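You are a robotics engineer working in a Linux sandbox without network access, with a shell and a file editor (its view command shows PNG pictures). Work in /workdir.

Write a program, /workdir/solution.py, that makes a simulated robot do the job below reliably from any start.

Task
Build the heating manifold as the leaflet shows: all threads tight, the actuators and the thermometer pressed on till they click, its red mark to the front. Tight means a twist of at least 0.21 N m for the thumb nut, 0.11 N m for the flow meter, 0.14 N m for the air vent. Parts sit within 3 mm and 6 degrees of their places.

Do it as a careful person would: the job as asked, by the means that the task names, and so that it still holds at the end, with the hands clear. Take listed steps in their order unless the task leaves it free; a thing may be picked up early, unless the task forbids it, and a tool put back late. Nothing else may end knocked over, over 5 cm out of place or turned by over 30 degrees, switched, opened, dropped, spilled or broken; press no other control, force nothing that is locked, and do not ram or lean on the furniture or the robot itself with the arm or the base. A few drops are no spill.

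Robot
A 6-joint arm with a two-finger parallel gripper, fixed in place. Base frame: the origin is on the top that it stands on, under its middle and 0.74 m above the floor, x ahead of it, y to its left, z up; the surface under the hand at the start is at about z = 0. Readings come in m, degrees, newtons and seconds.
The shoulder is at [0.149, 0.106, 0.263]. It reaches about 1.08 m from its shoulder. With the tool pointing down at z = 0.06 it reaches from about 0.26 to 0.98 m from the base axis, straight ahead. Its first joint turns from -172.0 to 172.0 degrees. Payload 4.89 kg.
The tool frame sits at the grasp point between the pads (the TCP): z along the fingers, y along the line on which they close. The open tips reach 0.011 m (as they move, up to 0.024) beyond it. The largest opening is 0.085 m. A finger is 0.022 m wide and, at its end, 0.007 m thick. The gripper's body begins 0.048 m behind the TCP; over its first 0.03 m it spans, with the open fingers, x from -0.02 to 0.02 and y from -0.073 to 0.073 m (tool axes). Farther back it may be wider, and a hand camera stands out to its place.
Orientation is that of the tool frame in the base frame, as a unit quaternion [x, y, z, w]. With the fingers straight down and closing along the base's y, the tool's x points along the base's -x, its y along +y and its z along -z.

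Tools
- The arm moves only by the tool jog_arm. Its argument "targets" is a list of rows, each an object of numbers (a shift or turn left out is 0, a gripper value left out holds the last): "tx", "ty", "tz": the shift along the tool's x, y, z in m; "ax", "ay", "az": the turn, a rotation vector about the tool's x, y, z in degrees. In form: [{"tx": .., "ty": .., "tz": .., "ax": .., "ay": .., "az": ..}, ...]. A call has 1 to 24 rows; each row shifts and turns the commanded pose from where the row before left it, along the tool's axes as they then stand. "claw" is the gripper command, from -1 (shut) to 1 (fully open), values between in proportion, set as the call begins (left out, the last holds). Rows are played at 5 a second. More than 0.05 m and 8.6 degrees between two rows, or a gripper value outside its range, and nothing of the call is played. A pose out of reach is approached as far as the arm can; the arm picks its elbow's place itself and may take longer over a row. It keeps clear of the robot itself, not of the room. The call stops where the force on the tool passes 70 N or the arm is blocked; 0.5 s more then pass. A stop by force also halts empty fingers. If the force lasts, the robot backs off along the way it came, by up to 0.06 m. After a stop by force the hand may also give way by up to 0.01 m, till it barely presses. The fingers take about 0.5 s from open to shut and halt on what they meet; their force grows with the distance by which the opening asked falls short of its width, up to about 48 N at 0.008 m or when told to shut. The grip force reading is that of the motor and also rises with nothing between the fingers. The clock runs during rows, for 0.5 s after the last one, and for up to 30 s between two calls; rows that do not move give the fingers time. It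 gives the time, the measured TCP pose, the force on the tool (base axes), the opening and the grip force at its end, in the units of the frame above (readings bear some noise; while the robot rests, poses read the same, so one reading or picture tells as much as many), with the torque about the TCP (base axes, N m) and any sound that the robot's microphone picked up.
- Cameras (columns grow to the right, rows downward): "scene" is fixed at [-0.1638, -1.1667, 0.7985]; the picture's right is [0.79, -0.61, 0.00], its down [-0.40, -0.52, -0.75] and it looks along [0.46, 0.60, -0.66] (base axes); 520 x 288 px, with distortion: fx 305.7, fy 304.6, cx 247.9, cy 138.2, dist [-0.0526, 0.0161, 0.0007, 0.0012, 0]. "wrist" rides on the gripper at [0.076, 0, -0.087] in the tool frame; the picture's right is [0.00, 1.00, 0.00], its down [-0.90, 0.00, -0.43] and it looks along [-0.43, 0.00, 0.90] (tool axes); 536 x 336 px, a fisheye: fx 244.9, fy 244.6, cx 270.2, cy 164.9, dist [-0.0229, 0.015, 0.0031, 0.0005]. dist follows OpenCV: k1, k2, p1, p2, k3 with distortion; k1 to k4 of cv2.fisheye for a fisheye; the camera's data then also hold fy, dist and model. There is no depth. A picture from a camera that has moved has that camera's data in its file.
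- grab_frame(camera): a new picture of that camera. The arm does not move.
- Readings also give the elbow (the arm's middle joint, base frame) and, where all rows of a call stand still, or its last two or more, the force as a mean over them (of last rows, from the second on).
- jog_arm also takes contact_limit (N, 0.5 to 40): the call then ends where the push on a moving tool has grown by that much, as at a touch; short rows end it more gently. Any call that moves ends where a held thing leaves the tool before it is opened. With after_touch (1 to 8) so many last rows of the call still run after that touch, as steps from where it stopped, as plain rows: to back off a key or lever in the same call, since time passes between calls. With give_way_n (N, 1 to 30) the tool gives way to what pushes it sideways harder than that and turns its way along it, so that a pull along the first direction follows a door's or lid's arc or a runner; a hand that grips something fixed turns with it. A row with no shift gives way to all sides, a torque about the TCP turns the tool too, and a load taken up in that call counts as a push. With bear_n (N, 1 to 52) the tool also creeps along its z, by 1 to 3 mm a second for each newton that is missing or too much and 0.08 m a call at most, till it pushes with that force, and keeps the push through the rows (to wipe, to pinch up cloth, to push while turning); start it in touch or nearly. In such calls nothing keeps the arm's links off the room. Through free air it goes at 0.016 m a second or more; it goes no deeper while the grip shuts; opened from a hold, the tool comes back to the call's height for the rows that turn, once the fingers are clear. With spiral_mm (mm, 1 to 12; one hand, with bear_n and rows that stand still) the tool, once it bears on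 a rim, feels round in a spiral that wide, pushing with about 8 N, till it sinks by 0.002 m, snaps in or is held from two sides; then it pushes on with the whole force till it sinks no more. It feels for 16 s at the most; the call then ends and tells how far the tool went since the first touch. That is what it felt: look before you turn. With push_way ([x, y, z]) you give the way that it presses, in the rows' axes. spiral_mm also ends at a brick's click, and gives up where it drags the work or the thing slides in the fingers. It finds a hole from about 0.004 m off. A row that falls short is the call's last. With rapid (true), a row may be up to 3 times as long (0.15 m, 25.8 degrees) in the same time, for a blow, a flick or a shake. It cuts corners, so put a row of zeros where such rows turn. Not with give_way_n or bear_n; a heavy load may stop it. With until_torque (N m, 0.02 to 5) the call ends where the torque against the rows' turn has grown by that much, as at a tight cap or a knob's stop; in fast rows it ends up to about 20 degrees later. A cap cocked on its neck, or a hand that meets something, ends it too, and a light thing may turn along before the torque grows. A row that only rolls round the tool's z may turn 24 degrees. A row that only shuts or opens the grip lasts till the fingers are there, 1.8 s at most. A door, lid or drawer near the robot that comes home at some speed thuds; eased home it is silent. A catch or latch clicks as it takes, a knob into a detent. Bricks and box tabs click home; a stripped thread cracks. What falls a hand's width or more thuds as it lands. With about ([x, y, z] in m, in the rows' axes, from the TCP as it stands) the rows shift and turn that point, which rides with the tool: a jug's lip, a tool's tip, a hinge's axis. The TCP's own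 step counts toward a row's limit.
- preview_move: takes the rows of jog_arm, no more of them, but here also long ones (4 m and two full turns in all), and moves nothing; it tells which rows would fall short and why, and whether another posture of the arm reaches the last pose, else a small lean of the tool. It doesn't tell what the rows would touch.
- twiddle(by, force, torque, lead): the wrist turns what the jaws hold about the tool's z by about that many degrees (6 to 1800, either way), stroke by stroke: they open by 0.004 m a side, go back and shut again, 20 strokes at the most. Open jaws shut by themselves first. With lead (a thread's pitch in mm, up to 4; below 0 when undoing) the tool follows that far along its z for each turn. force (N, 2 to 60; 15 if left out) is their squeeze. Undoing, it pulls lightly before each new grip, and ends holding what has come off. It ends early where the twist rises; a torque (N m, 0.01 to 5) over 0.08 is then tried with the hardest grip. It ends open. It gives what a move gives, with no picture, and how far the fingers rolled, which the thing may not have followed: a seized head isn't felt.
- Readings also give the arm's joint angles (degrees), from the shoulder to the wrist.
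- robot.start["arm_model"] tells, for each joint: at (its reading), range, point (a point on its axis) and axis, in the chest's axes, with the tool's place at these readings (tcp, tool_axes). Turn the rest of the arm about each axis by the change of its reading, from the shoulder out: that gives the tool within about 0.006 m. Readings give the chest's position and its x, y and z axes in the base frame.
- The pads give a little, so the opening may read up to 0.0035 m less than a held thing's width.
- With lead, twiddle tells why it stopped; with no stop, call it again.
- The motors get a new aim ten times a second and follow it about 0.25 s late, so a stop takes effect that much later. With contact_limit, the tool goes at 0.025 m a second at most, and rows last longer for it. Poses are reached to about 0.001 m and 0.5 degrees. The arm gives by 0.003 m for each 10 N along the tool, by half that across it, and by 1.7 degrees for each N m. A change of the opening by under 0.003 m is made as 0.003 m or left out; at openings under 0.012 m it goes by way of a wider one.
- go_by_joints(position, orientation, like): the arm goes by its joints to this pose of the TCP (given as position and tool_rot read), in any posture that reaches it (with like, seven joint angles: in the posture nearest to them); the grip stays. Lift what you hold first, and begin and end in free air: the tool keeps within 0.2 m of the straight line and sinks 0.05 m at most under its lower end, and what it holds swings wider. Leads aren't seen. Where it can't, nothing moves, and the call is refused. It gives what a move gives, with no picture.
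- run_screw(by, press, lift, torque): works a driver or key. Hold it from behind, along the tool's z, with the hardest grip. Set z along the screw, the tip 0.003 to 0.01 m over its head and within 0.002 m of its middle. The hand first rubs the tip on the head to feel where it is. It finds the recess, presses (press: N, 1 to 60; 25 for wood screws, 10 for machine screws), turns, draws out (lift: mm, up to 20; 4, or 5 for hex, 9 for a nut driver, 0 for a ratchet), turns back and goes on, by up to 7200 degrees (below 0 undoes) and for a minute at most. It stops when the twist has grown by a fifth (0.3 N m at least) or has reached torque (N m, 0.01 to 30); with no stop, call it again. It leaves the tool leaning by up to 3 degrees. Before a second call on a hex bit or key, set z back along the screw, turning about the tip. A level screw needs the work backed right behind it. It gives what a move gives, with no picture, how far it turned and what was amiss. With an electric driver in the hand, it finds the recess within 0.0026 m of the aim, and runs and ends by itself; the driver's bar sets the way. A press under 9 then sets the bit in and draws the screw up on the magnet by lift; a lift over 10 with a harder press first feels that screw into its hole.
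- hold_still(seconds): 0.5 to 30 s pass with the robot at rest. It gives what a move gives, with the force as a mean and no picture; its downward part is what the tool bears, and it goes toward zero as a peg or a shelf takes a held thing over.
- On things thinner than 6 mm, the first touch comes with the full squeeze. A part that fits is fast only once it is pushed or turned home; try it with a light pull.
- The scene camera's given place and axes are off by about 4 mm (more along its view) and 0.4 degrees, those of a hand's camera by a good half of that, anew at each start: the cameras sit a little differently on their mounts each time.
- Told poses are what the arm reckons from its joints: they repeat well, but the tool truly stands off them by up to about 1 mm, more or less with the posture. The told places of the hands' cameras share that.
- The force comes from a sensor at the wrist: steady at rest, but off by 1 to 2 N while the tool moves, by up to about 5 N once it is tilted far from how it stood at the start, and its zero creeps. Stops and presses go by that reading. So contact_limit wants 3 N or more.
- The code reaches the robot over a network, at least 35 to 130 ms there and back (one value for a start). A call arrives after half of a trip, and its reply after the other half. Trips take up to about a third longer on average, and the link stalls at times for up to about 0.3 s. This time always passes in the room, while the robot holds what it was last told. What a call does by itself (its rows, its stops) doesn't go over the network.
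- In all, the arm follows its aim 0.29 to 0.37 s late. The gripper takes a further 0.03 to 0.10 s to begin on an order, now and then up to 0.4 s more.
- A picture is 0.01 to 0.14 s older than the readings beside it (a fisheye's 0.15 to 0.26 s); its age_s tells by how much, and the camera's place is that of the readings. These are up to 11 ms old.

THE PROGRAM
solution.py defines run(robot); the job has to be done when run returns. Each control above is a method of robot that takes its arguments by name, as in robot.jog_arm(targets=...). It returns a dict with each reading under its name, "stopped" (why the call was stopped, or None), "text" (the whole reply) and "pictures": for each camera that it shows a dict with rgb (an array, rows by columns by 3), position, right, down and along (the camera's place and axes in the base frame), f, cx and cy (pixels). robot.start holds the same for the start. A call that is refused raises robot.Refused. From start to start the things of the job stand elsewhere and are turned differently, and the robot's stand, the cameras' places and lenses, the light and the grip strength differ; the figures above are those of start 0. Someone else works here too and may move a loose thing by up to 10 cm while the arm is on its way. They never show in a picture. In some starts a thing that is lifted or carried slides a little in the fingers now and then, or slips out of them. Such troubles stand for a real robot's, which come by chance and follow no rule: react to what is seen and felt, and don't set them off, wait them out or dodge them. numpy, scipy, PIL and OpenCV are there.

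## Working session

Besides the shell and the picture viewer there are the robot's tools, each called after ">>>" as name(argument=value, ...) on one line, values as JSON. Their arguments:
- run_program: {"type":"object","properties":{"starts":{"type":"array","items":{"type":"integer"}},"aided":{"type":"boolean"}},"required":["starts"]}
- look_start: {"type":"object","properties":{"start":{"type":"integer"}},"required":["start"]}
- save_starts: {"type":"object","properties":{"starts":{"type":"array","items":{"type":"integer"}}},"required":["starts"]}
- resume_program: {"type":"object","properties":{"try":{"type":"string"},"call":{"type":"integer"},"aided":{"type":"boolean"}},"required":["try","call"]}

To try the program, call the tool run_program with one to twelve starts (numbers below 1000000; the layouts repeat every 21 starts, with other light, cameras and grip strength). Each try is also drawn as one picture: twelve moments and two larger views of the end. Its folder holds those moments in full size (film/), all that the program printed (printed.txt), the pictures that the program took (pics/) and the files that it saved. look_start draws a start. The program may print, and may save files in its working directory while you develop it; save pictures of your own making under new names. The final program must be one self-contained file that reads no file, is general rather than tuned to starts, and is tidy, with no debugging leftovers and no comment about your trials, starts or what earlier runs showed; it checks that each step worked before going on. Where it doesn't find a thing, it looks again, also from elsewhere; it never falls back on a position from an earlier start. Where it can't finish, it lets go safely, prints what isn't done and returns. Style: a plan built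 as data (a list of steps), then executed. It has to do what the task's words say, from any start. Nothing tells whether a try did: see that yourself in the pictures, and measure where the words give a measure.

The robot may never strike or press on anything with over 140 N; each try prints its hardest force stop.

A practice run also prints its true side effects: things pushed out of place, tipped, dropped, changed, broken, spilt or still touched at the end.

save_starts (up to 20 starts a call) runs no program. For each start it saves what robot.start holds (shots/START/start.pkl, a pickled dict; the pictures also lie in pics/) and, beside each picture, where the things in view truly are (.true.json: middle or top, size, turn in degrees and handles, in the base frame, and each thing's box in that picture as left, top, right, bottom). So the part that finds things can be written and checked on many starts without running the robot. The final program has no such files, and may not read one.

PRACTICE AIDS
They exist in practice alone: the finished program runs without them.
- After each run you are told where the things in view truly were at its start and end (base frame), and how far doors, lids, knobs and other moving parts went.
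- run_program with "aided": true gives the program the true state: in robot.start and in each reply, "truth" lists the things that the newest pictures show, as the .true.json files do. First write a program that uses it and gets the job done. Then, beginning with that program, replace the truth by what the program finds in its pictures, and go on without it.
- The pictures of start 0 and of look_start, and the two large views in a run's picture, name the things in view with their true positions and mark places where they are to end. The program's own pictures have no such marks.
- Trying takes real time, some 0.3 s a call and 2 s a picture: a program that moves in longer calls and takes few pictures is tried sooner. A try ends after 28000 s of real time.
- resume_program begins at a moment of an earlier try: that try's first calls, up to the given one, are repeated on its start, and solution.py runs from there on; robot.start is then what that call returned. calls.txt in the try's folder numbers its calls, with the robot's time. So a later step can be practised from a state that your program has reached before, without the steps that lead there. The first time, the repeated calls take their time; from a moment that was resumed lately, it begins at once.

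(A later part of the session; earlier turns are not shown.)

```bash
cd /workdir; cat src/00_head.py src/10_geometry.py src/20_models.py src/25_plan.py
```

```text
"""Builds the heating manifold as its leaflet shows."""
import contextlib
import copy
import functools
import itertools
import math
from collections import Counter, namedtuple

import cv2
import numpy as np
from scipy.spatial.transform import Rotation

# ---------------------------------------------------------------- geometry
# Lengths are in mm and angles in degrees. A pose is a 4 x 4 matrix.

X, Y, Z = np.eye(3)
RED, BLUE, BRASS, GREY, ANY, WOOD = range(6)


def unit(v):
    return v / np.maximum(np.linalg.norm(v, axis=-1, keepdims=True), 1e-9)


def wrap(angle):
    return (angle + 180.0) % 360.0 - 180.0


def turn(vector):
    """Rotation matrix of a rotation vector."""
    return cv2.Rodrigues(np.radians(np.asarray(vector, float)))[0]


def turn_of(R):
    return Rotation.from_matrix(R).as_rotvec(degrees=True)


def angle_between(a, b):
    return math.degrees(math.acos(np.clip(unit(a) @ unit(b), -1, 1)))


def swing(a, b):
    """The least rotation that takes direction a to direction b."""
    axis = np.cross(a, b)
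    if np.linalg.norm(axis) < 1e-9:
        axis = np.cross(a, X if abs(unit(a)[0]) < 0.9 else Y)
    return turn(unit(axis) * angle_between(a, b))


def heading(v):
    return math.degrees(math.atan2(v[1], v[0]))


def pose(p=(0, 0, 0), R=None):
    T = np.eye(4)
    T[:3, 3] = p
    if R is not None:
        T[:3, :3] = R
    return T


def flat(x, y, z, yaw=0.0):
    return pose((x, y, z), turn(Z * yaw))


def inverse(T):
    return pose(-T[:3, :3].T @ T[:3, 3], T[:3, :3].T)


def apply(T, points):
    return np.asarray(points, float) @ T[:3, :3].T + T[:3, 3]


def shifted(T, shift):
    return pose(T[:3, 3] + shift, T[:3, :3])


def nudged(T, step):
    """T after a shift and a turn about its own origin, both in the outer frame's axes."""
    return pose(T[:3, 3] + step[:3], turn(step[3:6]) @ T[:3, :3])


def spread(a, b, gap):
    """Evenly spaced values strictly between a and b."""
    n = max(1, round(abs(b - a) / gap))
    return a + (np.arange(n) + 0.5) * (b - a) / n


def lattice(*ranges):
    """The points with whole coordinates in a box."""
    return np.array(list(itertools.product(*(range(low, high + 1) for low, high in ranges))), float)


def slab(origin, rays, low, high):
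    """Where rays enter and leave the layer low..high of one coordinate."""
    rays = np.where(np.abs(rays) < 1e-9, 1e-9, rays)
    a, b = (low - origin) / rays, (high - origin) / rays
    return np.minimum(a, b), np.maximum(a, b)


class Block:
    """A box. With drawn=False it hides and blocks things but lends no edges to a fit."""

    def __init__(self, xs, ys, zs, paint=ANY, drawn=True, at=None):
        self.low = np.array([min(xs), min(ys), min(zs)], float)
        self.high = np.array([max(xs), max(ys), max(zs)], float)
        self.paint, self.drawn = paint, drawn
        self.at = np.eye(4) if at is None else at

    def distance(self, points):
        out = np.maximum(self.low - points, points - self.high)
        return np.linalg.norm(np.maximum(out, 0), axis=-1) + np.minimum(out.max(-1), 0)

    def entry(self, eye, rays, shrink):
        shrink = np.minimum(shrink, (self.high - self.low) / 2)
        near, far = slab(eye, rays, self.low + shrink, self.high - shrink)
        near, far = near.max(-1), far.min(-1)
        return np.where((near < far) & (far > 0), near, np.inf)

    def edges(self, eye, gap):
        points, tangents = [], []
        for k in range(3):
            if self.high[k] - self.low[k] < 2:
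                continue
            along = spread(self.low[k] + 0.7, self.high[k] - 0.7, gap)
            i, j = (k + 1) % 3, (k + 2) % 3
            for a in {self.low[i], self.high[i]}:
                for b in {self.low[j], self.high[j]}:
                    line = np.empty((len(along), 3))
                    line[:, k], line[:, i], line[:, j] = along, a, b
                    points.append(line)
                    tangents.append(np.tile(np.eye(3)[k], (len(along), 1)))
        return np.vstack(points), np.vstack(tangents)

    def skin(self, gap):
        ticks = [np.linspace(a, b, max(2, math.ceil((b - a) / gap) + 1)) for a, b in zip(self.low, self.high)]
        grid = np.stack(np.meshgrid(*ticks), -1).reshape(-1, 3)
        return grid[self.distance(grid) > -1e-6]


class Round:
    """A cylinder or tube along z. rims tells which of its two ends show as edges."""

    def __init__(self, radius, zs, paint=ANY, bore=0.0, rims=(True, True), drawn=True, at=None):
        self.radius, self.bore, self.zs = radius, bore, zs
        self.low, self.high = np.array([-radius, -radius, zs[0]]), np.array([radius, radius, zs[1]])
        self.paint, self.rims, self.drawn = paint, rims, drawn
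        self.at = np.eye(4) if at is None else at

    def distance(self, points):
        side = np.hypot(points[..., 0], points[..., 1]) - self.radius
        end = np.maximum(self.zs[0] - points[..., 2], points[..., 2] - self.zs[1])
        return np.hypot(np.maximum(side, 0), np.maximum(end, 0)) + np.minimum(np.maximum(side, end), 0)

    def entry(self, eye, rays, shrink):
        a = rays[:, 0] ** 2 + rays[:, 1] ** 2 + 1e-12
        middle = -(rays[:, :2] @ eye[:2]) / a
        miss = eye[:2] @ eye[:2] - a * middle ** 2
        near, far = slab(eye[2], rays[:, 2], self.zs[0] + shrink, self.zs[1] - shrink)
        half = np.sqrt(np.maximum((self.radius - shrink) ** 2 - miss, 0) / a)
        near, far = np.maximum(near, middle - half), np.minimum(far, middle + half)
        if self.bore and shrink >= 0:
            half = np.sqrt(np.maximum((self.bore + shrink) ** 2 - miss, 0) / a)
            near = np.where(np.abs(near - middle) < half, middle + half, near)
        return np.where((near < far) & (far > 0), near, np.inf)

    def edges(self, eye, gap):
        points, tangents = [np.empty((0, 3))], [np.empty((0, 3))]
        for z, shows in zip(self.zs, self.rims):
            for radius in (self.radius, self.bore):
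                if shows and radius:
                    a = spread(0, 2 * np.pi, min(gap / radius, 0.4))
                    points.append(np.c_[radius * np.cos(a), radius * np.sin(a), np.full(len(a), z)])
                    tangents.append(np.c_[-np.sin(a), np.cos(a), 0 * a])
        off = math.hypot(eye[0], eye[1])
        if off > self.radius + 1 and self.zs[1] - self.zs[0] > 2.5:
            zs = spread(*self.zs, gap)
            for side in (-1, 1):
                a = math.atan2(eye[1], eye[0]) + side * math.acos(self.radius / off)
                points.append(np.c_[np.tile([self.radius * math.cos(a), self.radius * math.sin(a)], (len(zs), 1)), zs])
                tangents.append(np.tile(Z, (len(zs), 1)))
        return np.vstack(points), np.vstack(tangents)

    def skin(self, gap):
        a = spread(0, 2 * np.pi, min(gap / self.radius, 0.5))
        zs = np.linspace(*self.zs, max(2, math.ceil((self.zs[1] - self.zs[0]) / gap) + 1))
        return np.vstack([np.c_[self.radius * np.cos(a), self.radius * np.sin(a), np.full(len(a), z)] for z in zs])


def placed(solids, T, drawn=True):
    """Copies of the solids, carried along by T."""
    out = [copy.copy(solid) for solid in solids]
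    for solid in out:
        solid.at, solid.drawn = T @ solid.at, solid.drawn and drawn
    return out


def skin_of(solids, gap):
    return np.vstack([apply(solid.at, solid.skin(gap)) for solid in solids])


def first_hit(solids, eye, rays, shrink=0.0):
    """For each ray, how far off the first solid is and its index (-1 for none)."""
    depth, index = np.full(len(rays), np.inf), np.full(len(rays), -1)
    for k, solid in enumerate(solids):
        R = solid.at[:3, :3]
        t = solid.entry((eye - solid.at[:3, 3]) @ R, rays @ R, shrink)
        index[t < depth] = k
        depth = np.minimum(depth, t)
    return depth, index


class Crowd:
    """Many solids, with quick ways to single out those that matter."""

    def __init__(self, solids):
        self.solids = list(solids)
        middles = np.array([apply(solid.at, (solid.low + solid.high) / 2) for solid in self.solids])
        halves = np.array([np.abs(solid.at[:3, :3]) @ (solid.high - solid.low) / 2 for solid in self.solids])
        self.low, self.high = middles - halves, middles + halves

    def _gaps(self, low, high):
        """For each solid, a lower bound on its distance from a box."""
        return np.linalg.norm(np.maximum(np.maximum(self.low - high, low - self.high), 0), axis=-1)

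    def in_line(self, eye, point, radius):
        """The solids that may show in front of or behind a ball."""
        line = point + np.arange(-np.linalg.norm(point - eye), 120, 20)[:, None, None] * unit(point - eye)
        return [self.solids[k] for k in np.flatnonzero(self._gaps(line, line).min(0) < radius + 10)]

    def _distances(self, k, points):
        solid = self.solids[k]
        return solid.distance((points - solid.at[:3, 3]) @ solid.at[:3, :3])

    def room(self, points):
        """For each point, its distance from the nearest solid."""
        return np.min([self._distances(k, points) for k in range(len(self.solids))], axis=0)

    def tops(self, points, below):
        """For each point, the top of the highest solid over or under it that ends below some height."""
        heights = np.zeros(len(points))
        near = np.all((self.low < points.max(0))[:, :2] & (self.high > points.min(0))[:, :2], axis=1)
        for k in np.flatnonzero(near & (self.high[:, 2] < below)):
            over = self._distances(k, points * (1, 1, 0) + Z * self.high[k, 2]) < 0.2
            heights = np.maximum(heights, over * self.high[k, 2])
        return heights

    def clearance(self, points, enough):
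        """The least distance between the points and the solids, up to enough."""
        gaps = self._gaps(points.min(0), points.max(0))
        for k in np.argsort(gaps):
            if gaps[k] > max(enough, 0):
                break
            enough = min(enough, self._distances(k, points).min())
        return enough
# ---------------------------------------------------------------- the things
# The kit's frame lies on the table under the plate's middle, x to the back, y to the left.

def tip_reach(opening):
    """How far the finger tips reach beyond the TCP."""
    return math.sqrt(57.5 ** 2 - (opening / 2 - 5.5) ** 2) - 32.7


def hand_solids(opening, with_camera=True):
    """The hand in the tool frame."""
    y, tip = opening / 2, tip_reach(opening)
    solids = [Block((-20, 20), (-38, 38), (-80, -48))]
    for s in (-1, 1):
        solids += [Block((-11, 11), (s * y, s * (y + 7.5)), (tip - 38, tip)),
                   Block((-8, 8), (s * y, s * (y + 14)), (tip - 38, tip - 17)),
                   Block((-19, 19), (s * y, s * (y + 16)), (-50, tip - 38)),
                   Block((-14, 14), (s * y, s * (y + 32)), (tip - 60, tip - 42)),
                   Block((-19, 19), (s * 20, s * max(66, y + 32)), (-92, tip - 58))]
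    if with_camera:
        solids += [Round(40, (-290, -78)), Block((62, 100), (-20, 20), (-120, -80)), Block((-58, -35), (-22, 22), (-128, -82))]
    return solids


BOARD_TOP, CRADLE_TOP, BAR_HEIGHT = 12.0, 35.0, 36.0
TABLE = Block((-430, 362), (-610, 630), (-30, 0))
BOARD = Block((-168, 168), (-430, 448), (0, BOARD_TOP))
RACK = Block((-150, 150), (-209.5, -181.5), (BOARD_TOP, 27), WOOD)
LEAFLET = Block((0, 130), (-200, 225), (0, 315), at=pose((175, 0, 0), turn(Y * 30)))
CRADLES = [Block((x - 12, x + 12), (y - 27, y + 27), (BOARD_TOP, 47), WOOD) for x in (-107, 121) for y in (244.5, 324.5)]
ROBOT_STAND = [Block((-100, 152), (-219, 132), (64, 102)), Round(105, (0, 64)), Round(30, (100, 900), at=pose((-60, -180, 0)))]


def plate_solids():
    solids = [Block((-94.5, 94.5), (-150, 150), (BOARD_TOP, 16), GREY)]
    for e, paint in ((-1, BLUE), (1, RED)):
        solids += [Block((e * 77, e * 91.3), (-30, 30), (16, 16.01), paint),
                   Block((-71.8, 71.8), (e * 103.2, e * 144.8), (16, 41.2), GREY),
                   Block((-26, 26), (e * 103.2, e * 127), (41.2, 61.3), GREY),
                   Round(3.9, (61.3, 97), GREY, at=pose((0, e * 115, 0)))]
        for f in (-1, 1):
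            solids += [Block((e * 63.8, e * 72.1), (f * 103.2, f * 127), (41.2, 52.6), paint),
                       Block((e * 24, e * 31.4), (f * 136.4, f * 145), (41.2, 51), paint),
                       Block((e * 58.5, e * 66), (f * 136.4, f * 145), (41.2, 51), paint)]
    return solids


def bar_solids(paint, first_port, other_ports):
    """A bar lies along x with its union toward +x."""
    lengthwise = pose((0, 0, 18), turn(Y * 90))
    solids = [Block((-135, 135), (-18, 18), (3, 33)), Block((-135, 135), (-15, 15), (0, BAR_HEIGHT), GREY),
              Block((-86.5, 86.5), (-18.05, 18.05), (14.1, 21.9), paint),
              Round(14, (135, 161), BRASS, drawn=False, at=lengthwise), Round(12, (-141, -135), BRASS, drawn=False, at=lengthwise)]
    solids += [Block((x - 1.7, x + 1.7), (-15.05, 15.05), (30, BAR_HEIGHT + 0.05), paint) for x in (-98.4, 96.3)]
    for x in (75, 25, -25, -75):
        solids += placed(first_port if x == 75 else other_ports, pose((x, 0, BAR_HEIGHT)))
        solids += [Round(9, (-18, 0), BRASS, drawn=False, at=pose((x, 0, 0)))]
    return solids


class Kind:
    """A sort of part, in a frame at the middle of its foot.

    The fingers close along its y, on the stretch hold = (width, from z, to z). symmetry is the least
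    turn about z that leaves it alike (0: any); a reversible part is the same upside down. marks are
    regions whose colour tells which way round it lies. It is gripped by asking for squeeze less than its
    width, fitted with the hand leaning by most_lean at the most, and may be put down at the tilts in rests."""

    def __init__(self, name, solids, paint, hold, symmetry=0, reversible=False, in_rack=None, marks=(), squeeze=9, most_lean=62, rests=(0,)):
        self.name, self.solids, self.paint, self.hold = name, solids, paint, hold
        self.symmetry, self.reversible, self.in_rack = symmetry, reversible, in_rack
        self.squeeze, self.most_lean, self.rests = squeeze, most_lean, rests
        self.skin = skin_of(solids, 5)
        low, high = self.skin.min(0), self.skin.max(0)
        self.long = high[0] - low[0] > 100
        self.middle = np.array([0, 0, (max(low[2], 0) + high[2]) / 2])
        self.radius = np.linalg.norm(self.skin - self.middle, axis=1).max()
        self.halo = Block(*zip(low - 4, high + 4)).skin(np.prod(high - low + 8) ** (1 / 3) / 10)
        self.probes = np.vstack([self.halo] + [apply(s.at, (s.low + s.high) / 4 + s.skin(12) / 2) for s in solids if s.paint in (RED, BLUE)]
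                                + [mark.skin(3) for mark in marks])
        self.paints = np.array([solid.paint for solid in solids] + [paint])


PLATE = Kind("base plate", plate_solids(), GREY, None, symmetry=360)
BOSS = [Round(11.1, (0, 10), BRASS, bore=8.8)]
VALVE = [Round(14.3, (0, 10), BRASS), Round(12.2, (10, 12), BRASS, rims=(False, True)), Round(1.5, (12, 15), GREY, drawn=False)]
UNION = [Block((146, 158), (-7, 7), (14, 24))]
FLOW_BAR = Kind("flow bar", bar_solids(RED, [Round(8.9, (0, 15.7), BRASS, bore=5.5)], BOSS), GREY, (36, 13, 33), symmetry=360, marks=UNION)
RETURN_BAR = Kind("return bar", bar_solids(BLUE, BOSS, VALVE), GREY, (36, 13, 33), symmetry=360, marks=UNION)
BARS = (FLOW_BAR, RETURN_BAR)
STRAP = Kind("clamp strap", [Block((-67, 67), (-12, 12), (12.5, 12.5), GREY), Round(4.1, (12.5, 12.51), GREY, rims=(False, True)),
                             Block((-67, 67), (-12, 12), (8, 12.4), GREY, drawn=False)]
             + [Block((e * 64, e * 67), (-12, 12), (0, 8), drawn=False) for e in (-1, 1)], GREY, (24, 3, 12.5), symmetry=180)
NUT = Kind("thumb nut", [Round(8, (0, 6), BRASS, bore=3.8), Round(14.9, (6, 16), BRASS, bore=3.8)], BRASS, (29.5, 6.5, 16),
           most_lean=22, rests=(0, 15, 30, 60, 90, 180))
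METER = Kind("flow meter", [Round(8, (0, 8), BRASS, drawn=False), Round(10, (8, 15), BRASS, drawn=False), Round(10.7, (15, 32), GREY),
                            Round(7, (32, 52), GREY, rims=(False, False)), Round(7, (52, 61), rims=(False, True))], GREY, (21.4, 23, 32),
             in_rack=19, most_lean=3, rests=(0, 90))
LOCK_RING = Kind("lock ring", [Round(15, (0, 22), RED, bore=12.3)], RED, (30, 7, 22), reversible=True, squeeze=5, rests=(0, 15, 90))
VENT = Kind("air vent", [Round(8, (0, 8), BRASS), Round(10.3, (8, 16), BRASS, drawn=False), Round(15, (16, 47.6), BRASS),
                         Round(12.8, (47.6, 50), BRASS, rims=(False, True)), Round(4.3, (50, 58), GREY)], BRASS, (30, 31, 47.6),
            in_rack=19, most_lean=3, rests=(0, 90))
THERMOMETER = Kind("thermometer", [Round(5, (0, 14.5), BRASS), Round(20, (14.5, 25)), Round(18.6, (24, 25.2), GREY, rims=(False, True)),
                                   Round(1.5, (25, 25.4), rims=(False, True))], GREY, (40, 16, 25.2),
                   symmetry=360, in_rack=15, most_lean=22, rests=(44, 60, 75, 180))
ADAPTER = Kind("adapter ring", [Round(21.6, (0, 3), GREY, bore=14.9), Round(17.4, (3, 12), GREY, bore=14.9)], GREY, (34.8, 4.5, 12),
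               squeeze=5, most_lean=22, rests=(0, 15, 30, 45, 60, 70, 180))
ACTUATOR = Kind("valve actuator", [Round(21.7, (0, 16), GREY), Round(21.7, (16, 43), GREY, rims=(False, False)),
                                   Round(19.2, (43, 47.4), GREY, rims=(False, True)), Round(8.6, (47.4, 50.6), BLUE)], GREY, (43.4, 26, 43),
                most_lean=52, rests=(0, 15, 90))
# ---------------------------------------------------------------- the plan
# A step brings a part to its seat, given in the frame of its host. Coming down, the part meets what it
# goes over at the height entry above the seat and comes to a halt at halt; from there it may have to be
# screwed or pressed home.

Step = namedtuple("Step", "kind host seat entry halt finish", defaults=(0, None))
Screw = namedtuple("Screw", "lead torque")
Press = namedtuple("Press", "forces")
CLICK = Press((32, 42, 52))
CIRCUITS = (25, -25, -75)

PLAN = [
    Step(FLOW_BAR, PLATE, flat(45, 0, 41.2, 90), entry=20),
    Step(RETURN_BAR, PLATE, flat(-45, 0, 41.2, 90), entry=20),
    *[Step(STRAP, PLATE, flat(0, y, 69.2), entry=22) for y in (115, -115)],
    *[Step(NUT, PLATE, flat(0, y, 82), entry=15, halt=7.5, finish=Screw(1.25, 0.36)) for y in (115, -115)],
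    *[Step(METER, FLOW_BAR, flat(x, 0, 39), entry=7, halt=6, finish=Screw(2, 0.24)) for x in CIRCUITS],
    *[Step(LOCK_RING, FLOW_BAR, flat(x, 0, 36), entry=65) for x in CIRCUITS],
    Step(VENT, RETURN_BAR, flat(75, 0, 39), entry=7, halt=6, finish=Screw(2, 0.28)),
    Step(THERMOMETER, FLOW_BAR, flat(75, 0, 39.7, 90), entry=12, halt=11, finish=CLICK),
    *[Step(ADAPTER, RETURN_BAR, flat(x, 0, 36), entry=15) for x in CIRCUITS],
    *[Step(ACTUATOR, RETURN_BAR, flat(x, 0, 40), entry=11, halt=2, finish=CLICK) for x in CIRCUITS],
]
PARTS = Counter(step.kind for step in PLAN)
```

```bash
cd /workdir; cat src/30_vision.py
```

```text
# ---------------------------------------------------------------- seeing

class View:
    """A picture with its camera. mount corrects the camera's told place, in the camera's axes, and gains its colour cast."""

    def __init__(self, picture, mount, gains, tool, opening):
        self.rgb = picture["rgb"]
        u, _, v = np.linalg.svd(np.array([picture["right"], picture["down"], picture["along"]], float).T)
        self.told = pose(np.array(picture["position"]) * 1000, u @ v)
        self.focal = np.array([picture["f"], picture["fy"]], float)
        self.centre = np.array([picture["cx"], picture["cy"]], float)
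        self.lens = np.array(picture["dist"], float)
        self.tool = tool
        self.remount(mount)
        self.usable = self._usable(opening)
        self.rebalance(gains)

    def remount(self, mount):
        self.T = self.told @ mount
        self.eye = self.T[:3, 3]

    def rebalance(self, gains):
        r, g, b = cv2.split(np.float32(np.minimum(self.rgb * gains, 255)))
        self.tones = np.dstack([0.3 * r + 0.55 * g + 0.15 * b, 1.2 * (r - g), 1.5 * (g - b)])
        self.dimness = 10 + 0.3 * np.median(self.tones[self.usable > 0, 0])
        scale = np.float32(self.usable / (self.tones[..., 0] + self.dimness))[..., None]
        self.slopes = [cv2.Sobel(self.tones, -1, dx, 1 - dx, scale=1 / 8) * scale for dx in (1, 0)]
        self.paints = self._paints(*(cv2.GaussianBlur(c, (0, 0), 0.6) for c in (r, g, b)))
        self.may_be = self.paints.copy()  # brass in a glare shows white
        self.may_be[..., BRASS] = np.maximum(self.paints[..., BRASS], np.clip((self.tones[..., 0] - 200) / 30, 0, 0.8))

    def _usable(self, opening):
        """Pixels that show the room, not the lens's rim or the hand."""
        mask = np.zeros(self.rgb.shape[:2], np.uint8)
        mask[3:-3, 3:-3] = 1
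        v, u = np.indices(mask.shape)
        mask[np.hypot(u - self.centre[0], v - self.centre[1]) > 1.04 * self.focal[0]] = 0
        mask[self.shadow(placed(hand_solids(opening, with_camera=False), self.tool))] = 0
        return mask

    def shadow(self, solids):
        """The pixels that some solids take up."""
        mask = np.zeros(self.rgb.shape[:2], np.uint8)
        for solid in solids:
            corners = self.project(apply(solid.at, solid.skin(max(12, np.max(solid.high - solid.low) / 8))))
            cv2.fillConvexPoly(mask, cv2.convexHull(np.round(corners).astype(np.int32)), 1)
        return cv2.dilate(mask, np.ones((5, 5), np.uint8)) > 0

    def _usual(self, image, share):
        """What an image of values from 0 to 1 mostly is around each pixel, but at least a share of what it is on wood."""
        wood = max(np.percentile(image[self.usable > 0], 70), 0.2)
        coarse = np.where(self.usable > 0, image, wood)[2::4, 2::4]
        around = cv2.medianBlur(np.uint8(np.clip(coarse, 0, 1) * 255), 25).astype(np.float32) / 255
        return np.maximum(cv2.resize(around, image.shape[::-1]), share * wood)

    def _paints(self, r, g, b):
        """How surely each pixel is red, blue, brass or grey (white and black too), as against the wood around it."""
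        warmth, light = (r - b) / (r + 12), r / 255
        wood = self._usual(warmth, 0.6)
        red = np.clip(((r - g) / (r + 12) - 0.6 * wood - 0.15) / 0.15, 0, 1)
        blue = np.clip(((b - r) / (b + 12) - 0.15) / 0.15, 0, 1)
        brass = np.clip(((g - b) / (g + 12) - 0.7 * wood - 0.11) / 0.12, 0, 1 - red)
        grey = np.maximum((0.85 - warmth / wood) / 0.35, (0.55 - light / self._usual(light, 0.2)) / 0.15)
        return np.dstack([red, blue, brass, np.clip(grey, 0, (1 - red - brass) * (1 - blue))]).astype(np.float32)

    def looks_on(self, block, frame):
        """The pixels whose rays meet the top of a block."""
        v, u = np.mgrid[2:self.rgb.shape[0]:4, 2:self.rgb.shape[1]:4]
        rays = self.rays(np.c_[u.ravel(), v.ravel()]) @ frame[:3, :3]
        hit = np.isfinite(block.entry(apply(inverse(frame), self.eye), rays, 10.0))
        return cv2.resize(np.uint8(hit.reshape(u.shape)), self.rgb.shape[1::-1], interpolation=cv2.INTER_NEAREST)

    def project(self, points, T=None):
        T = self.T if T is None else T
        x, y, z = np.moveaxis((points - T[:3, 3]) @ T[:3, :3], -1, 0)
        k, r = self.lens, np.hypot(x, y) + 1e-9
        a = np.minimum(np.arctan2(r, z), 1.5)
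        a2 = a * a
        scale = a * (1 + a2 * (k[0] + a2 * (k[1] + a2 * (k[2] + a2 * k[3])))) / r
        return np.stack([x * scale, y * scale], -1) * self.focal + self.centre

    def rays(self, pixels):
        plain = ((np.asarray(pixels, float) - self.centre) / self.focal).reshape(-1, 1, 2)
        plain = cv2.fisheye.undistortPoints(plain, np.eye(3), self.lens).reshape(-1, 2)
        return unit(np.c_[plain, np.ones(len(plain))]) @ self.T[:3, :3].T

    def sample(self, image, pixels):
        """The image's values at an array of pixel positions (0 outside)."""
        where = np.asarray(pixels, np.float32).reshape(-1, 2)
        count = len(where)
        where = np.vstack([where, np.zeros((-count % 512 or 512, 2), np.float32)]).reshape(-1, 512, 2)
        values = cv2.remap(image, where, None, cv2.INTER_LINEAR)
        return values.reshape(-1, *image.shape[2:])[:count].reshape(np.shape(pixels)[:-1] + image.shape[2:])

    def shows(self, points):
        return self.sample(self.usable, self.project(points)) > 0


class Outline:
    """The edges of a model that one view should show, and how strong the picture's edges are near them."""
    STEP = 0.5

    def __init__(self, view, solids, T, reach, gap, cover=()):
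        self.view = view
        eye = apply(inverse(T), view.eye)
        points, tangents = [], []
        for solid in solids:
            if solid.drawn:
                p, t = solid.edges(apply(inverse(solid.at), eye), gap)
                points.append(apply(solid.at, p))
                tangents.append(t @ solid.at[:3, :3].T)
        points, tangents = np.vstack(points), np.vstack(tangents)
        keep = np.flatnonzero(view.shows(apply(T, points)))
        rays, depth = unit(points[keep] - eye), np.linalg.norm(points[keep] - eye, axis=1)
        seen = first_hit(solids, eye, rays, 0.15)[0] > depth - 0.5
        seen &= first_hit(cover, view.eye, rays @ T[:3, :3].T, -1.0)[0] > depth - 4
        self.keep = keep = keep[seen]
        self.points = points[keep]
        self.pixels = view.project(apply(T, self.points))
        along = unit(view.project(apply(T, self.points + 0.1 * tangents[keep])) - self.pixels)
        self.normals = along[:, ::-1] * (1, -1)
        self.offsets = np.arange(-reach, reach + 0.01, self.STEP)
        across = np.arange(-reach - 0.5, reach + 0.51, self.STEP)
        grid = self.pixels[:, None] + across[:, None] * self.normals[:, None]
        tones = sum(view.sample(view.tones, grid + side * along[:, None]) for side in (-1, 0, 1)) / 3
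        self.change = np.linalg.norm(tones[:, 2:] - tones[:, :-2], axis=-1) / (tones[:, 1:-1, 0] + view.dimness)
        self.change *= view.sample(view.usable, grid[:, 1:-1])

    def misses(self, T, camera=None):
        """How far, across the edges, the model at T lies from where this outline was drawn."""
        return np.sum((self.view.project(apply(T, self.points), camera) - self.pixels) * self.normals, -1)

    def merits(self, T, shifts):
        """For each shift of the model at T, how much of the outline then lies on edges of the picture."""
        pixels = self.view.project(apply(T, self.points) + shifts[:, None])
        across = sum(self.view.sample(self.view.slopes[k], pixels) * self.normals[:, k, None] for k in (0, 1))
        change = np.sum(across ** 2, axis=-1)
        return np.sum(change / (change + 0.1 ** 2), axis=1)

    def peaks(self):
        """The picture's edges on each normal: their offsets and weights (0 where there is none)."""
        before, here, after = self.change[:, :-2], self.change[:, 1:-1], self.change[:, 2:]
        bend = np.minimum(before - 2 * here + after, -1e-6)
        offsets = self.offsets[1:-1] + self.STEP * np.clip(0.5 * (before - after) / bend, -0.5, 0.5)
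        return offsets, (here > before) * (here >= after) * here ** 2 / (here ** 2 + 0.05 ** 2)

    def matches(self, misses, width):
        """The edge that each point is drawn to from where it lies now, and the weight of that match."""
        offsets, weights = self.peaks()
        weights = weights * np.exp(-0.5 * ((offsets - misses[:, None]) / width) ** 2)
        rows, best = np.arange(len(weights)), weights.argmax(1)
        return offsets[rows, best], weights[rows, best]


def solve(outlines, misses_of, sigma, widths, start=None):
    """Finds the parameters that lay the outlines on the pictures' edges.

    misses_of(x) gives each outline's misses; sigma is how far each parameter may be from start."""
    sigma = np.asarray(sigma, float)
    free = np.flatnonzero(sigma)
    start = np.zeros(len(sigma)) if start is None else start
    x, now = np.zeros(len(sigma)), np.concatenate(misses_of(np.zeros(len(sigma))))
    slopes = np.stack([(np.concatenate(misses_of(np.eye(len(sigma))[k] * 0.05)) - now) / 0.05 for k in free], 1)
    for width in widths:
        misses = misses_of(x)
        found = [outline.matches(m, width) for outline, m in zip(outlines, misses)]
        errors = np.concatenate([f[0] for f in found]) - np.concatenate(misses)
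        weights = np.concatenate([f[1] for f in found])
        prior = sigma[free] ** -2.0
        normal = slopes.T @ (weights[:, None] * slopes) + np.diag(prior)
        x[free] += np.linalg.solve(normal, slopes.T @ (weights * errors) - prior * (x - start)[free])
    return x


def calibrate(views, T):
    """Fits the plate's place and the camera's true mount together, from views at several rolls."""
    mount = np.eye(4)
    for reach, widths in ((7, (4, 3, 2)), (3, (1.5, 1, 1)), (2, (0.8, 0.7, 0.6))):
        outlines = [Outline(view, PLATE.solids, T, reach, 3) for view in views]

        def misses_of(x):
            return [outline.misses(nudged(T, x[:6]), view.T @ nudged(np.eye(4), x[6:12] + np.r_[x[12 + 3 * k:15 + 3 * k], 0, 0, 0]))
                    for k, (view, outline) in enumerate(zip(views, outlines))]

        told = np.r_[np.zeros(6), -mount[:3, 3], -turn_of(mount[:3, :3]), np.zeros(3 * len(views))]
        x = solve(outlines, misses_of, [5, 5, 0.1, 0, 0, 1] + [1, 1, 1, 0.1, 0.1, 0.1] + [0.08] * 3 * len(views), widths, told)
        T, mount = nudged(T, x[:6]), mount @ nudged(np.eye(4), x[6:12])
        for view in views:
            view.remount(mount)
    return T, mount


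def white_balance(views, T):
    """The gains for red, green and blue that give the plate at T its own grey."""
    points = apply(T, np.mgrid[-60:61:5, -80:81:5, 16:17].reshape(3, -1).T)
    colours = np.vstack([view.sample(view.rgb, view.project(points))[view.shows(points)] for view in views]) + 0.5
    colours = colours[colours.max(1) <= np.percentile(colours.max(1), 60)]
    gains = (0.96, 1, 1.025) / np.mean(colours / colours[:, 1:2], axis=0)
    return gains / gains.min()


class Sighting:
    """Lays the model of one kind of part on some views, near a given place."""

    def __init__(self, views, kind, near, others, most=2):
        self.kind, self.gap = kind, 4 if kind.long else 2.5
        middle = apply(near, kind.middle)
        shares = {view: view.shows(apply(near, kind.halo[::7])).mean() for view in views}
        views = [view for view in views if shares[view] > 0.3]
        self.views = sorted(views, key=lambda view: np.sum((view.eye - middle) ** 2 * (2, 2, 1)) / shares[view] ** 3)[:most]
        self.covers = [others.in_line(view.eye, middle, kind.radius + 10) for view in self.views]

    def _outlines(self, T, reach):
        return [Outline(view, self.kind.solids, T, reach, self.gap, cover) for view, cover in zip(self.views, self.covers)]

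    def fit(self, T, sigma, reaches=(6, 2.5), axes=np.eye(3)):
        """The pose near T that suits the pictures' edges; sigma holds three shifts and three turns in the given axes."""
        middle, total = pose(self.kind.middle), np.zeros(6)
        for reach in reaches if self.views else ():
            def moved(x):
                return nudged(T @ middle, np.r_[axes @ x[:3], axes @ x[3:]]) @ inverse(middle)

            outlines = self._outlines(T, reach)
            x = solve(outlines, lambda x: [o.misses(moved(x)) for o in outlines], sigma, reach * np.array([0.55, 0.4, 0.3]), -total)
            T, total = moved(x), total + x
        return T

    def likeliest(self, T, shifts, count):
        """T at those few of some shifts where the pictures have the most edges along the part's."""
        merits, picks = sum(outline.merits(T, shifts) for outline in self._outlines(T, 1)), []
        for _ in range(count):
            picks.append(shifts[merits.argmax()])
            merits[np.linalg.norm(shifts - picks[-1], axis=1) < 1.9] = -1
        return [shifted(T, shift) for shift in picks]

    def settle(self, T, sigma, reach):
        """The best fit within some reach of T on its level."""
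        starts = self.likeliest(T, lattice((-reach, reach), (-reach, reach), (0, 0)), 3)
        return max((self.fit(start, sigma, (3, 2)) for start in starts), key=self.score)

    def _colour_match(self, T, shifts):
        """For each shift of T: how well the part's colours fill its shape and end at its border."""
        right, judged = 0.0, 10.0
        points, middle = apply(T, self.kind.probes), apply(T, self.kind.middle)
        for view, cover in zip(self.views, self.covers):
            eye, rays = apply(inverse(T), view.eye), unit(points - view.eye)
            depth, index = first_hit(self.kind.solids, eye, rays @ T[:3, :3], 0.8)
            around = first_hit(self.kind.solids, eye, rays @ T[:3, :3], -2.0)[1] < 0
            counts = (around | (index >= 0)) & (self.kind.paints[index] != ANY) & (first_hit(cover, view.eye, rays)[0] >= depth - 4)
            pixels = view.project(points[counts]) + (view.project(middle + shifts) - view.project(middle))[:, None]
            seen = view.sample(view.usable, pixels)
            inside, outside = (seen * view.sample(paints, pixels)[:, np.arange(counts.sum()), self.kind.paints[index[counts]]]
                               for paints in (view.may_be, view.paints))
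            right = right + inside @ ~around[counts]
            judged = judged + (0.2 + 0.8 * seen) @ ~around[counts] + outside @ around[counts]
        return right / judged * np.ones(len(shifts))

    def align(self, T, reach, axes=(X, Y)):
        """The best colour match, and the pose for it, among shifts of T along two axes."""
        steps = np.linspace(-reach, reach, 9)
        shifts = (steps[:, None, None] * axes[0] + steps[:, None] * axes[1]).reshape(-1, 3)
        match = self._colour_match(T, shifts) - 1e-3 * np.linalg.norm(shifts, axis=1)
        return match.max(), shifted(T, shifts[match.argmax()])

    def edge_match(self, T):
        """How well the pictures show the part's edges at T, from 0 to 1."""
        return np.concatenate([[0.0] * 3] + [o.matches(np.zeros(len(o.points)), 0.7)[1] for o in self._outlines(T, 2)]).mean()

    def score(self, T):
        """How well the views bear the part out at T, from 0 to 1, by its colours and its edges."""
        return (self._colour_match(T, np.zeros((1, 3)))[0] + self.edge_match(T)) / 2


def fit_held(view, kind, T, tip):
    """The pose of a held part that was at T, but may have slid or tipped between the fingers."""
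    sighting, axes = Sighting([view], kind, T, Crowd(ROBOT_STAND)), view.tool[:3, :3]
    pivot, found = view.tool @ pose(Z * (tip - 4)), []
    for by in (0, -6, 6, -13, 13):
        tipped = pivot @ pose(R=turn(Y * by)) @ inverse(pivot) @ T
        for start in [tipped] + sighting.likeliest(tipped, lattice((-7, 7), (-1, 1), (-5, 15)) @ axes.T, 3):
            fitted = sighting.fit(start, (1, 0.7, 1, 0.1, 0.7, 0.1), (3, 2), axes)
            x, _, z = (start - tipped)[:3, 3] @ axes
            found.append((sighting.edge_match(fitted) - 0.015 * abs(x) - 0.015 * min(abs(z), 4) - 0.1 * (by != 0), fitted))
    return max(found, key=lambda pair: pair[0])[1]


def toward_mark(view, T):
    """The thermometer's pose, turned about its stem so that x points from the hub to the red mark; None if they don't show."""
    grid = np.dstack(np.mgrid[-18:18.1:0.25, -18:18.1:0.25])
    points = apply(T, np.dstack([grid, grid[..., 0] * 0 + THERMOMETER.hold[2]]))
    tones = view.sample(view.tones, view.project(points))
    light, red = tones[..., 0], tones[..., 1] / (tones[..., 0] + view.dimness)

    def within(point, radius):
        return np.linalg.norm(grid - point, axis=-1) < radius

    def blob(image, size, where, radius):
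        smooth = cv2.GaussianBlur(image, (0, 0), 4 * size) * where
        weights = np.maximum(image - smooth.max() / 2, 0) * within(grid.reshape(-1, 2)[smooth.argmax()], radius) + 1e-9
        return np.tensordot(weights, grid, 2) / weights.sum(), smooth.max()

    hub = blob(np.median(light) - light - np.maximum(tones[..., 1], 0), 0.8, within(0, 5), 2.5)[0]
    mark, redness = blob(red - np.median(red), 1.5, within(hub, 14) & ~within(hub, 7), 7.5)
    if redness < 0.06 or abs(np.linalg.norm(mark - hub) - 11) > 1.5 or not view.shows(points[within(mark, 4)]).all():
        return None
    return T @ flat(0, 0, 0, heading(mark - hub))


class Chart:
    """The colours that views agree on over a level of some frame, leaving out what known solids account for."""

    def __init__(self, views, weights, frame, extent, height, cell):
        self.frame, self.height, self.cell = frame, height, cell
        self.xs, self.ys = np.meshgrid(np.arange(*extent[0], cell), np.arange(*extent[1], cell), indexing="ij")
        points = apply(frame, np.dstack([self.xs, self.ys, self.xs * 0 + height]))
        total, seen = 0.0, 0.01
        for view, weight in zip(views, weights):
            pixels = view.project(points).astype(np.float32)
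            steep = unit(np.float32(view.eye - points))[..., 2:] ** 5
            weight = cv2.remap(weight, pixels, None, cv2.INTER_NEAREST) * steep
            total, seen = total + weight * cv2.remap(view.paints, pixels, None, cv2.INTER_LINEAR), seen + weight
        self.paints = total / seen

    def spots(self, paint):
        """Small patches of one colour, as rows of score, x, y, z and yaw."""
        near, wide = (cv2.GaussianBlur(self.paints[..., paint], (0, 0), size / self.cell) for size in (10, 25))
        scores = near - wide
        i, j = np.nonzero((scores > 0.1) & (scores >= cv2.dilate(scores, np.ones((5, 5)))))
        return np.c_[scores[i, j], self.xs[i, j], self.ys[i, j], i * 0 + self.height, i * 0]

    def shapes(self, kind):
        """Places and turns where the colours suit a long part seen from above, as rows like those of spots."""
        top = kind.halo[kind.halo[:, 2] == kind.halo[:, 2].max()]
        probes = np.vstack([top * (0.93, 0.75, 1), top[::2] * (1.1, 1.3, 1)])
        index = first_hit(kind.solids, Z * 5000, unit(probes - Z * 5000))[1]
        groups = np.where(index < 0, -1, kind.paints[index])
        worth = [(-1 if g < 0 else 1 if g == kind.paint else 0.4) / np.sum(groups == g) for g in groups]
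        pad, size = math.ceil(1.4 * kind.radius / self.cell), math.ceil(20 / self.cell)
        level = np.pad(self.paints, ((pad, pad), (pad, pad), (0, 1)))
        i, j = np.nonzero(cv2.blur(self.paints[..., kind.paint] + self.paints[..., BRASS], (size, size)) > 0.5)
        cells = np.ravel_multi_index((i, j, 0 * i), level.shape)[:, None]
        found = []
        for yaw in range(0, kind.symmetry, 6):
            di, dj = np.round(probes @ turn(Z * yaw)[:2].T / self.cell).astype(int).T + pad
            scores = level.take(cells + np.ravel_multi_index((di, dj, kind.paints[index]), level.shape)) @ np.float32(worth)
            found.append(np.c_[scores, self.xs[i, j], self.ys[i, j], i * 0 + self.height, i * 0 + yaw][scores > 0.2])
        return np.vstack(found)

    def best(self, rows, count, length=25, width=25):
        """The poses of the best rows, no two within that length and width of each other."""
        places = []
        while len(rows) and len(places) < count:
            row = rows[rows[:, 0].argmax()]
            places.append(self.frame @ flat(*row[1:]))
            rows = rows[np.any(np.abs((rows[:, 1:3] - row[1:3]) @ turn(Z * row[4])[:2, :2]) > (length, width), axis=1)]
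        return places


def unexplained(view, solids, within=1):
    """For each colour, the pixels where it can't be owed to one of the solids."""
    free = view.usable * within * ~view.shadow([solid for solid in solids if solid.paint == ANY])
    return np.dstack([free * ~view.shadow([s for s in solids if s.paint == paint]) for paint in range(ANY)]).astype(np.float32)
```

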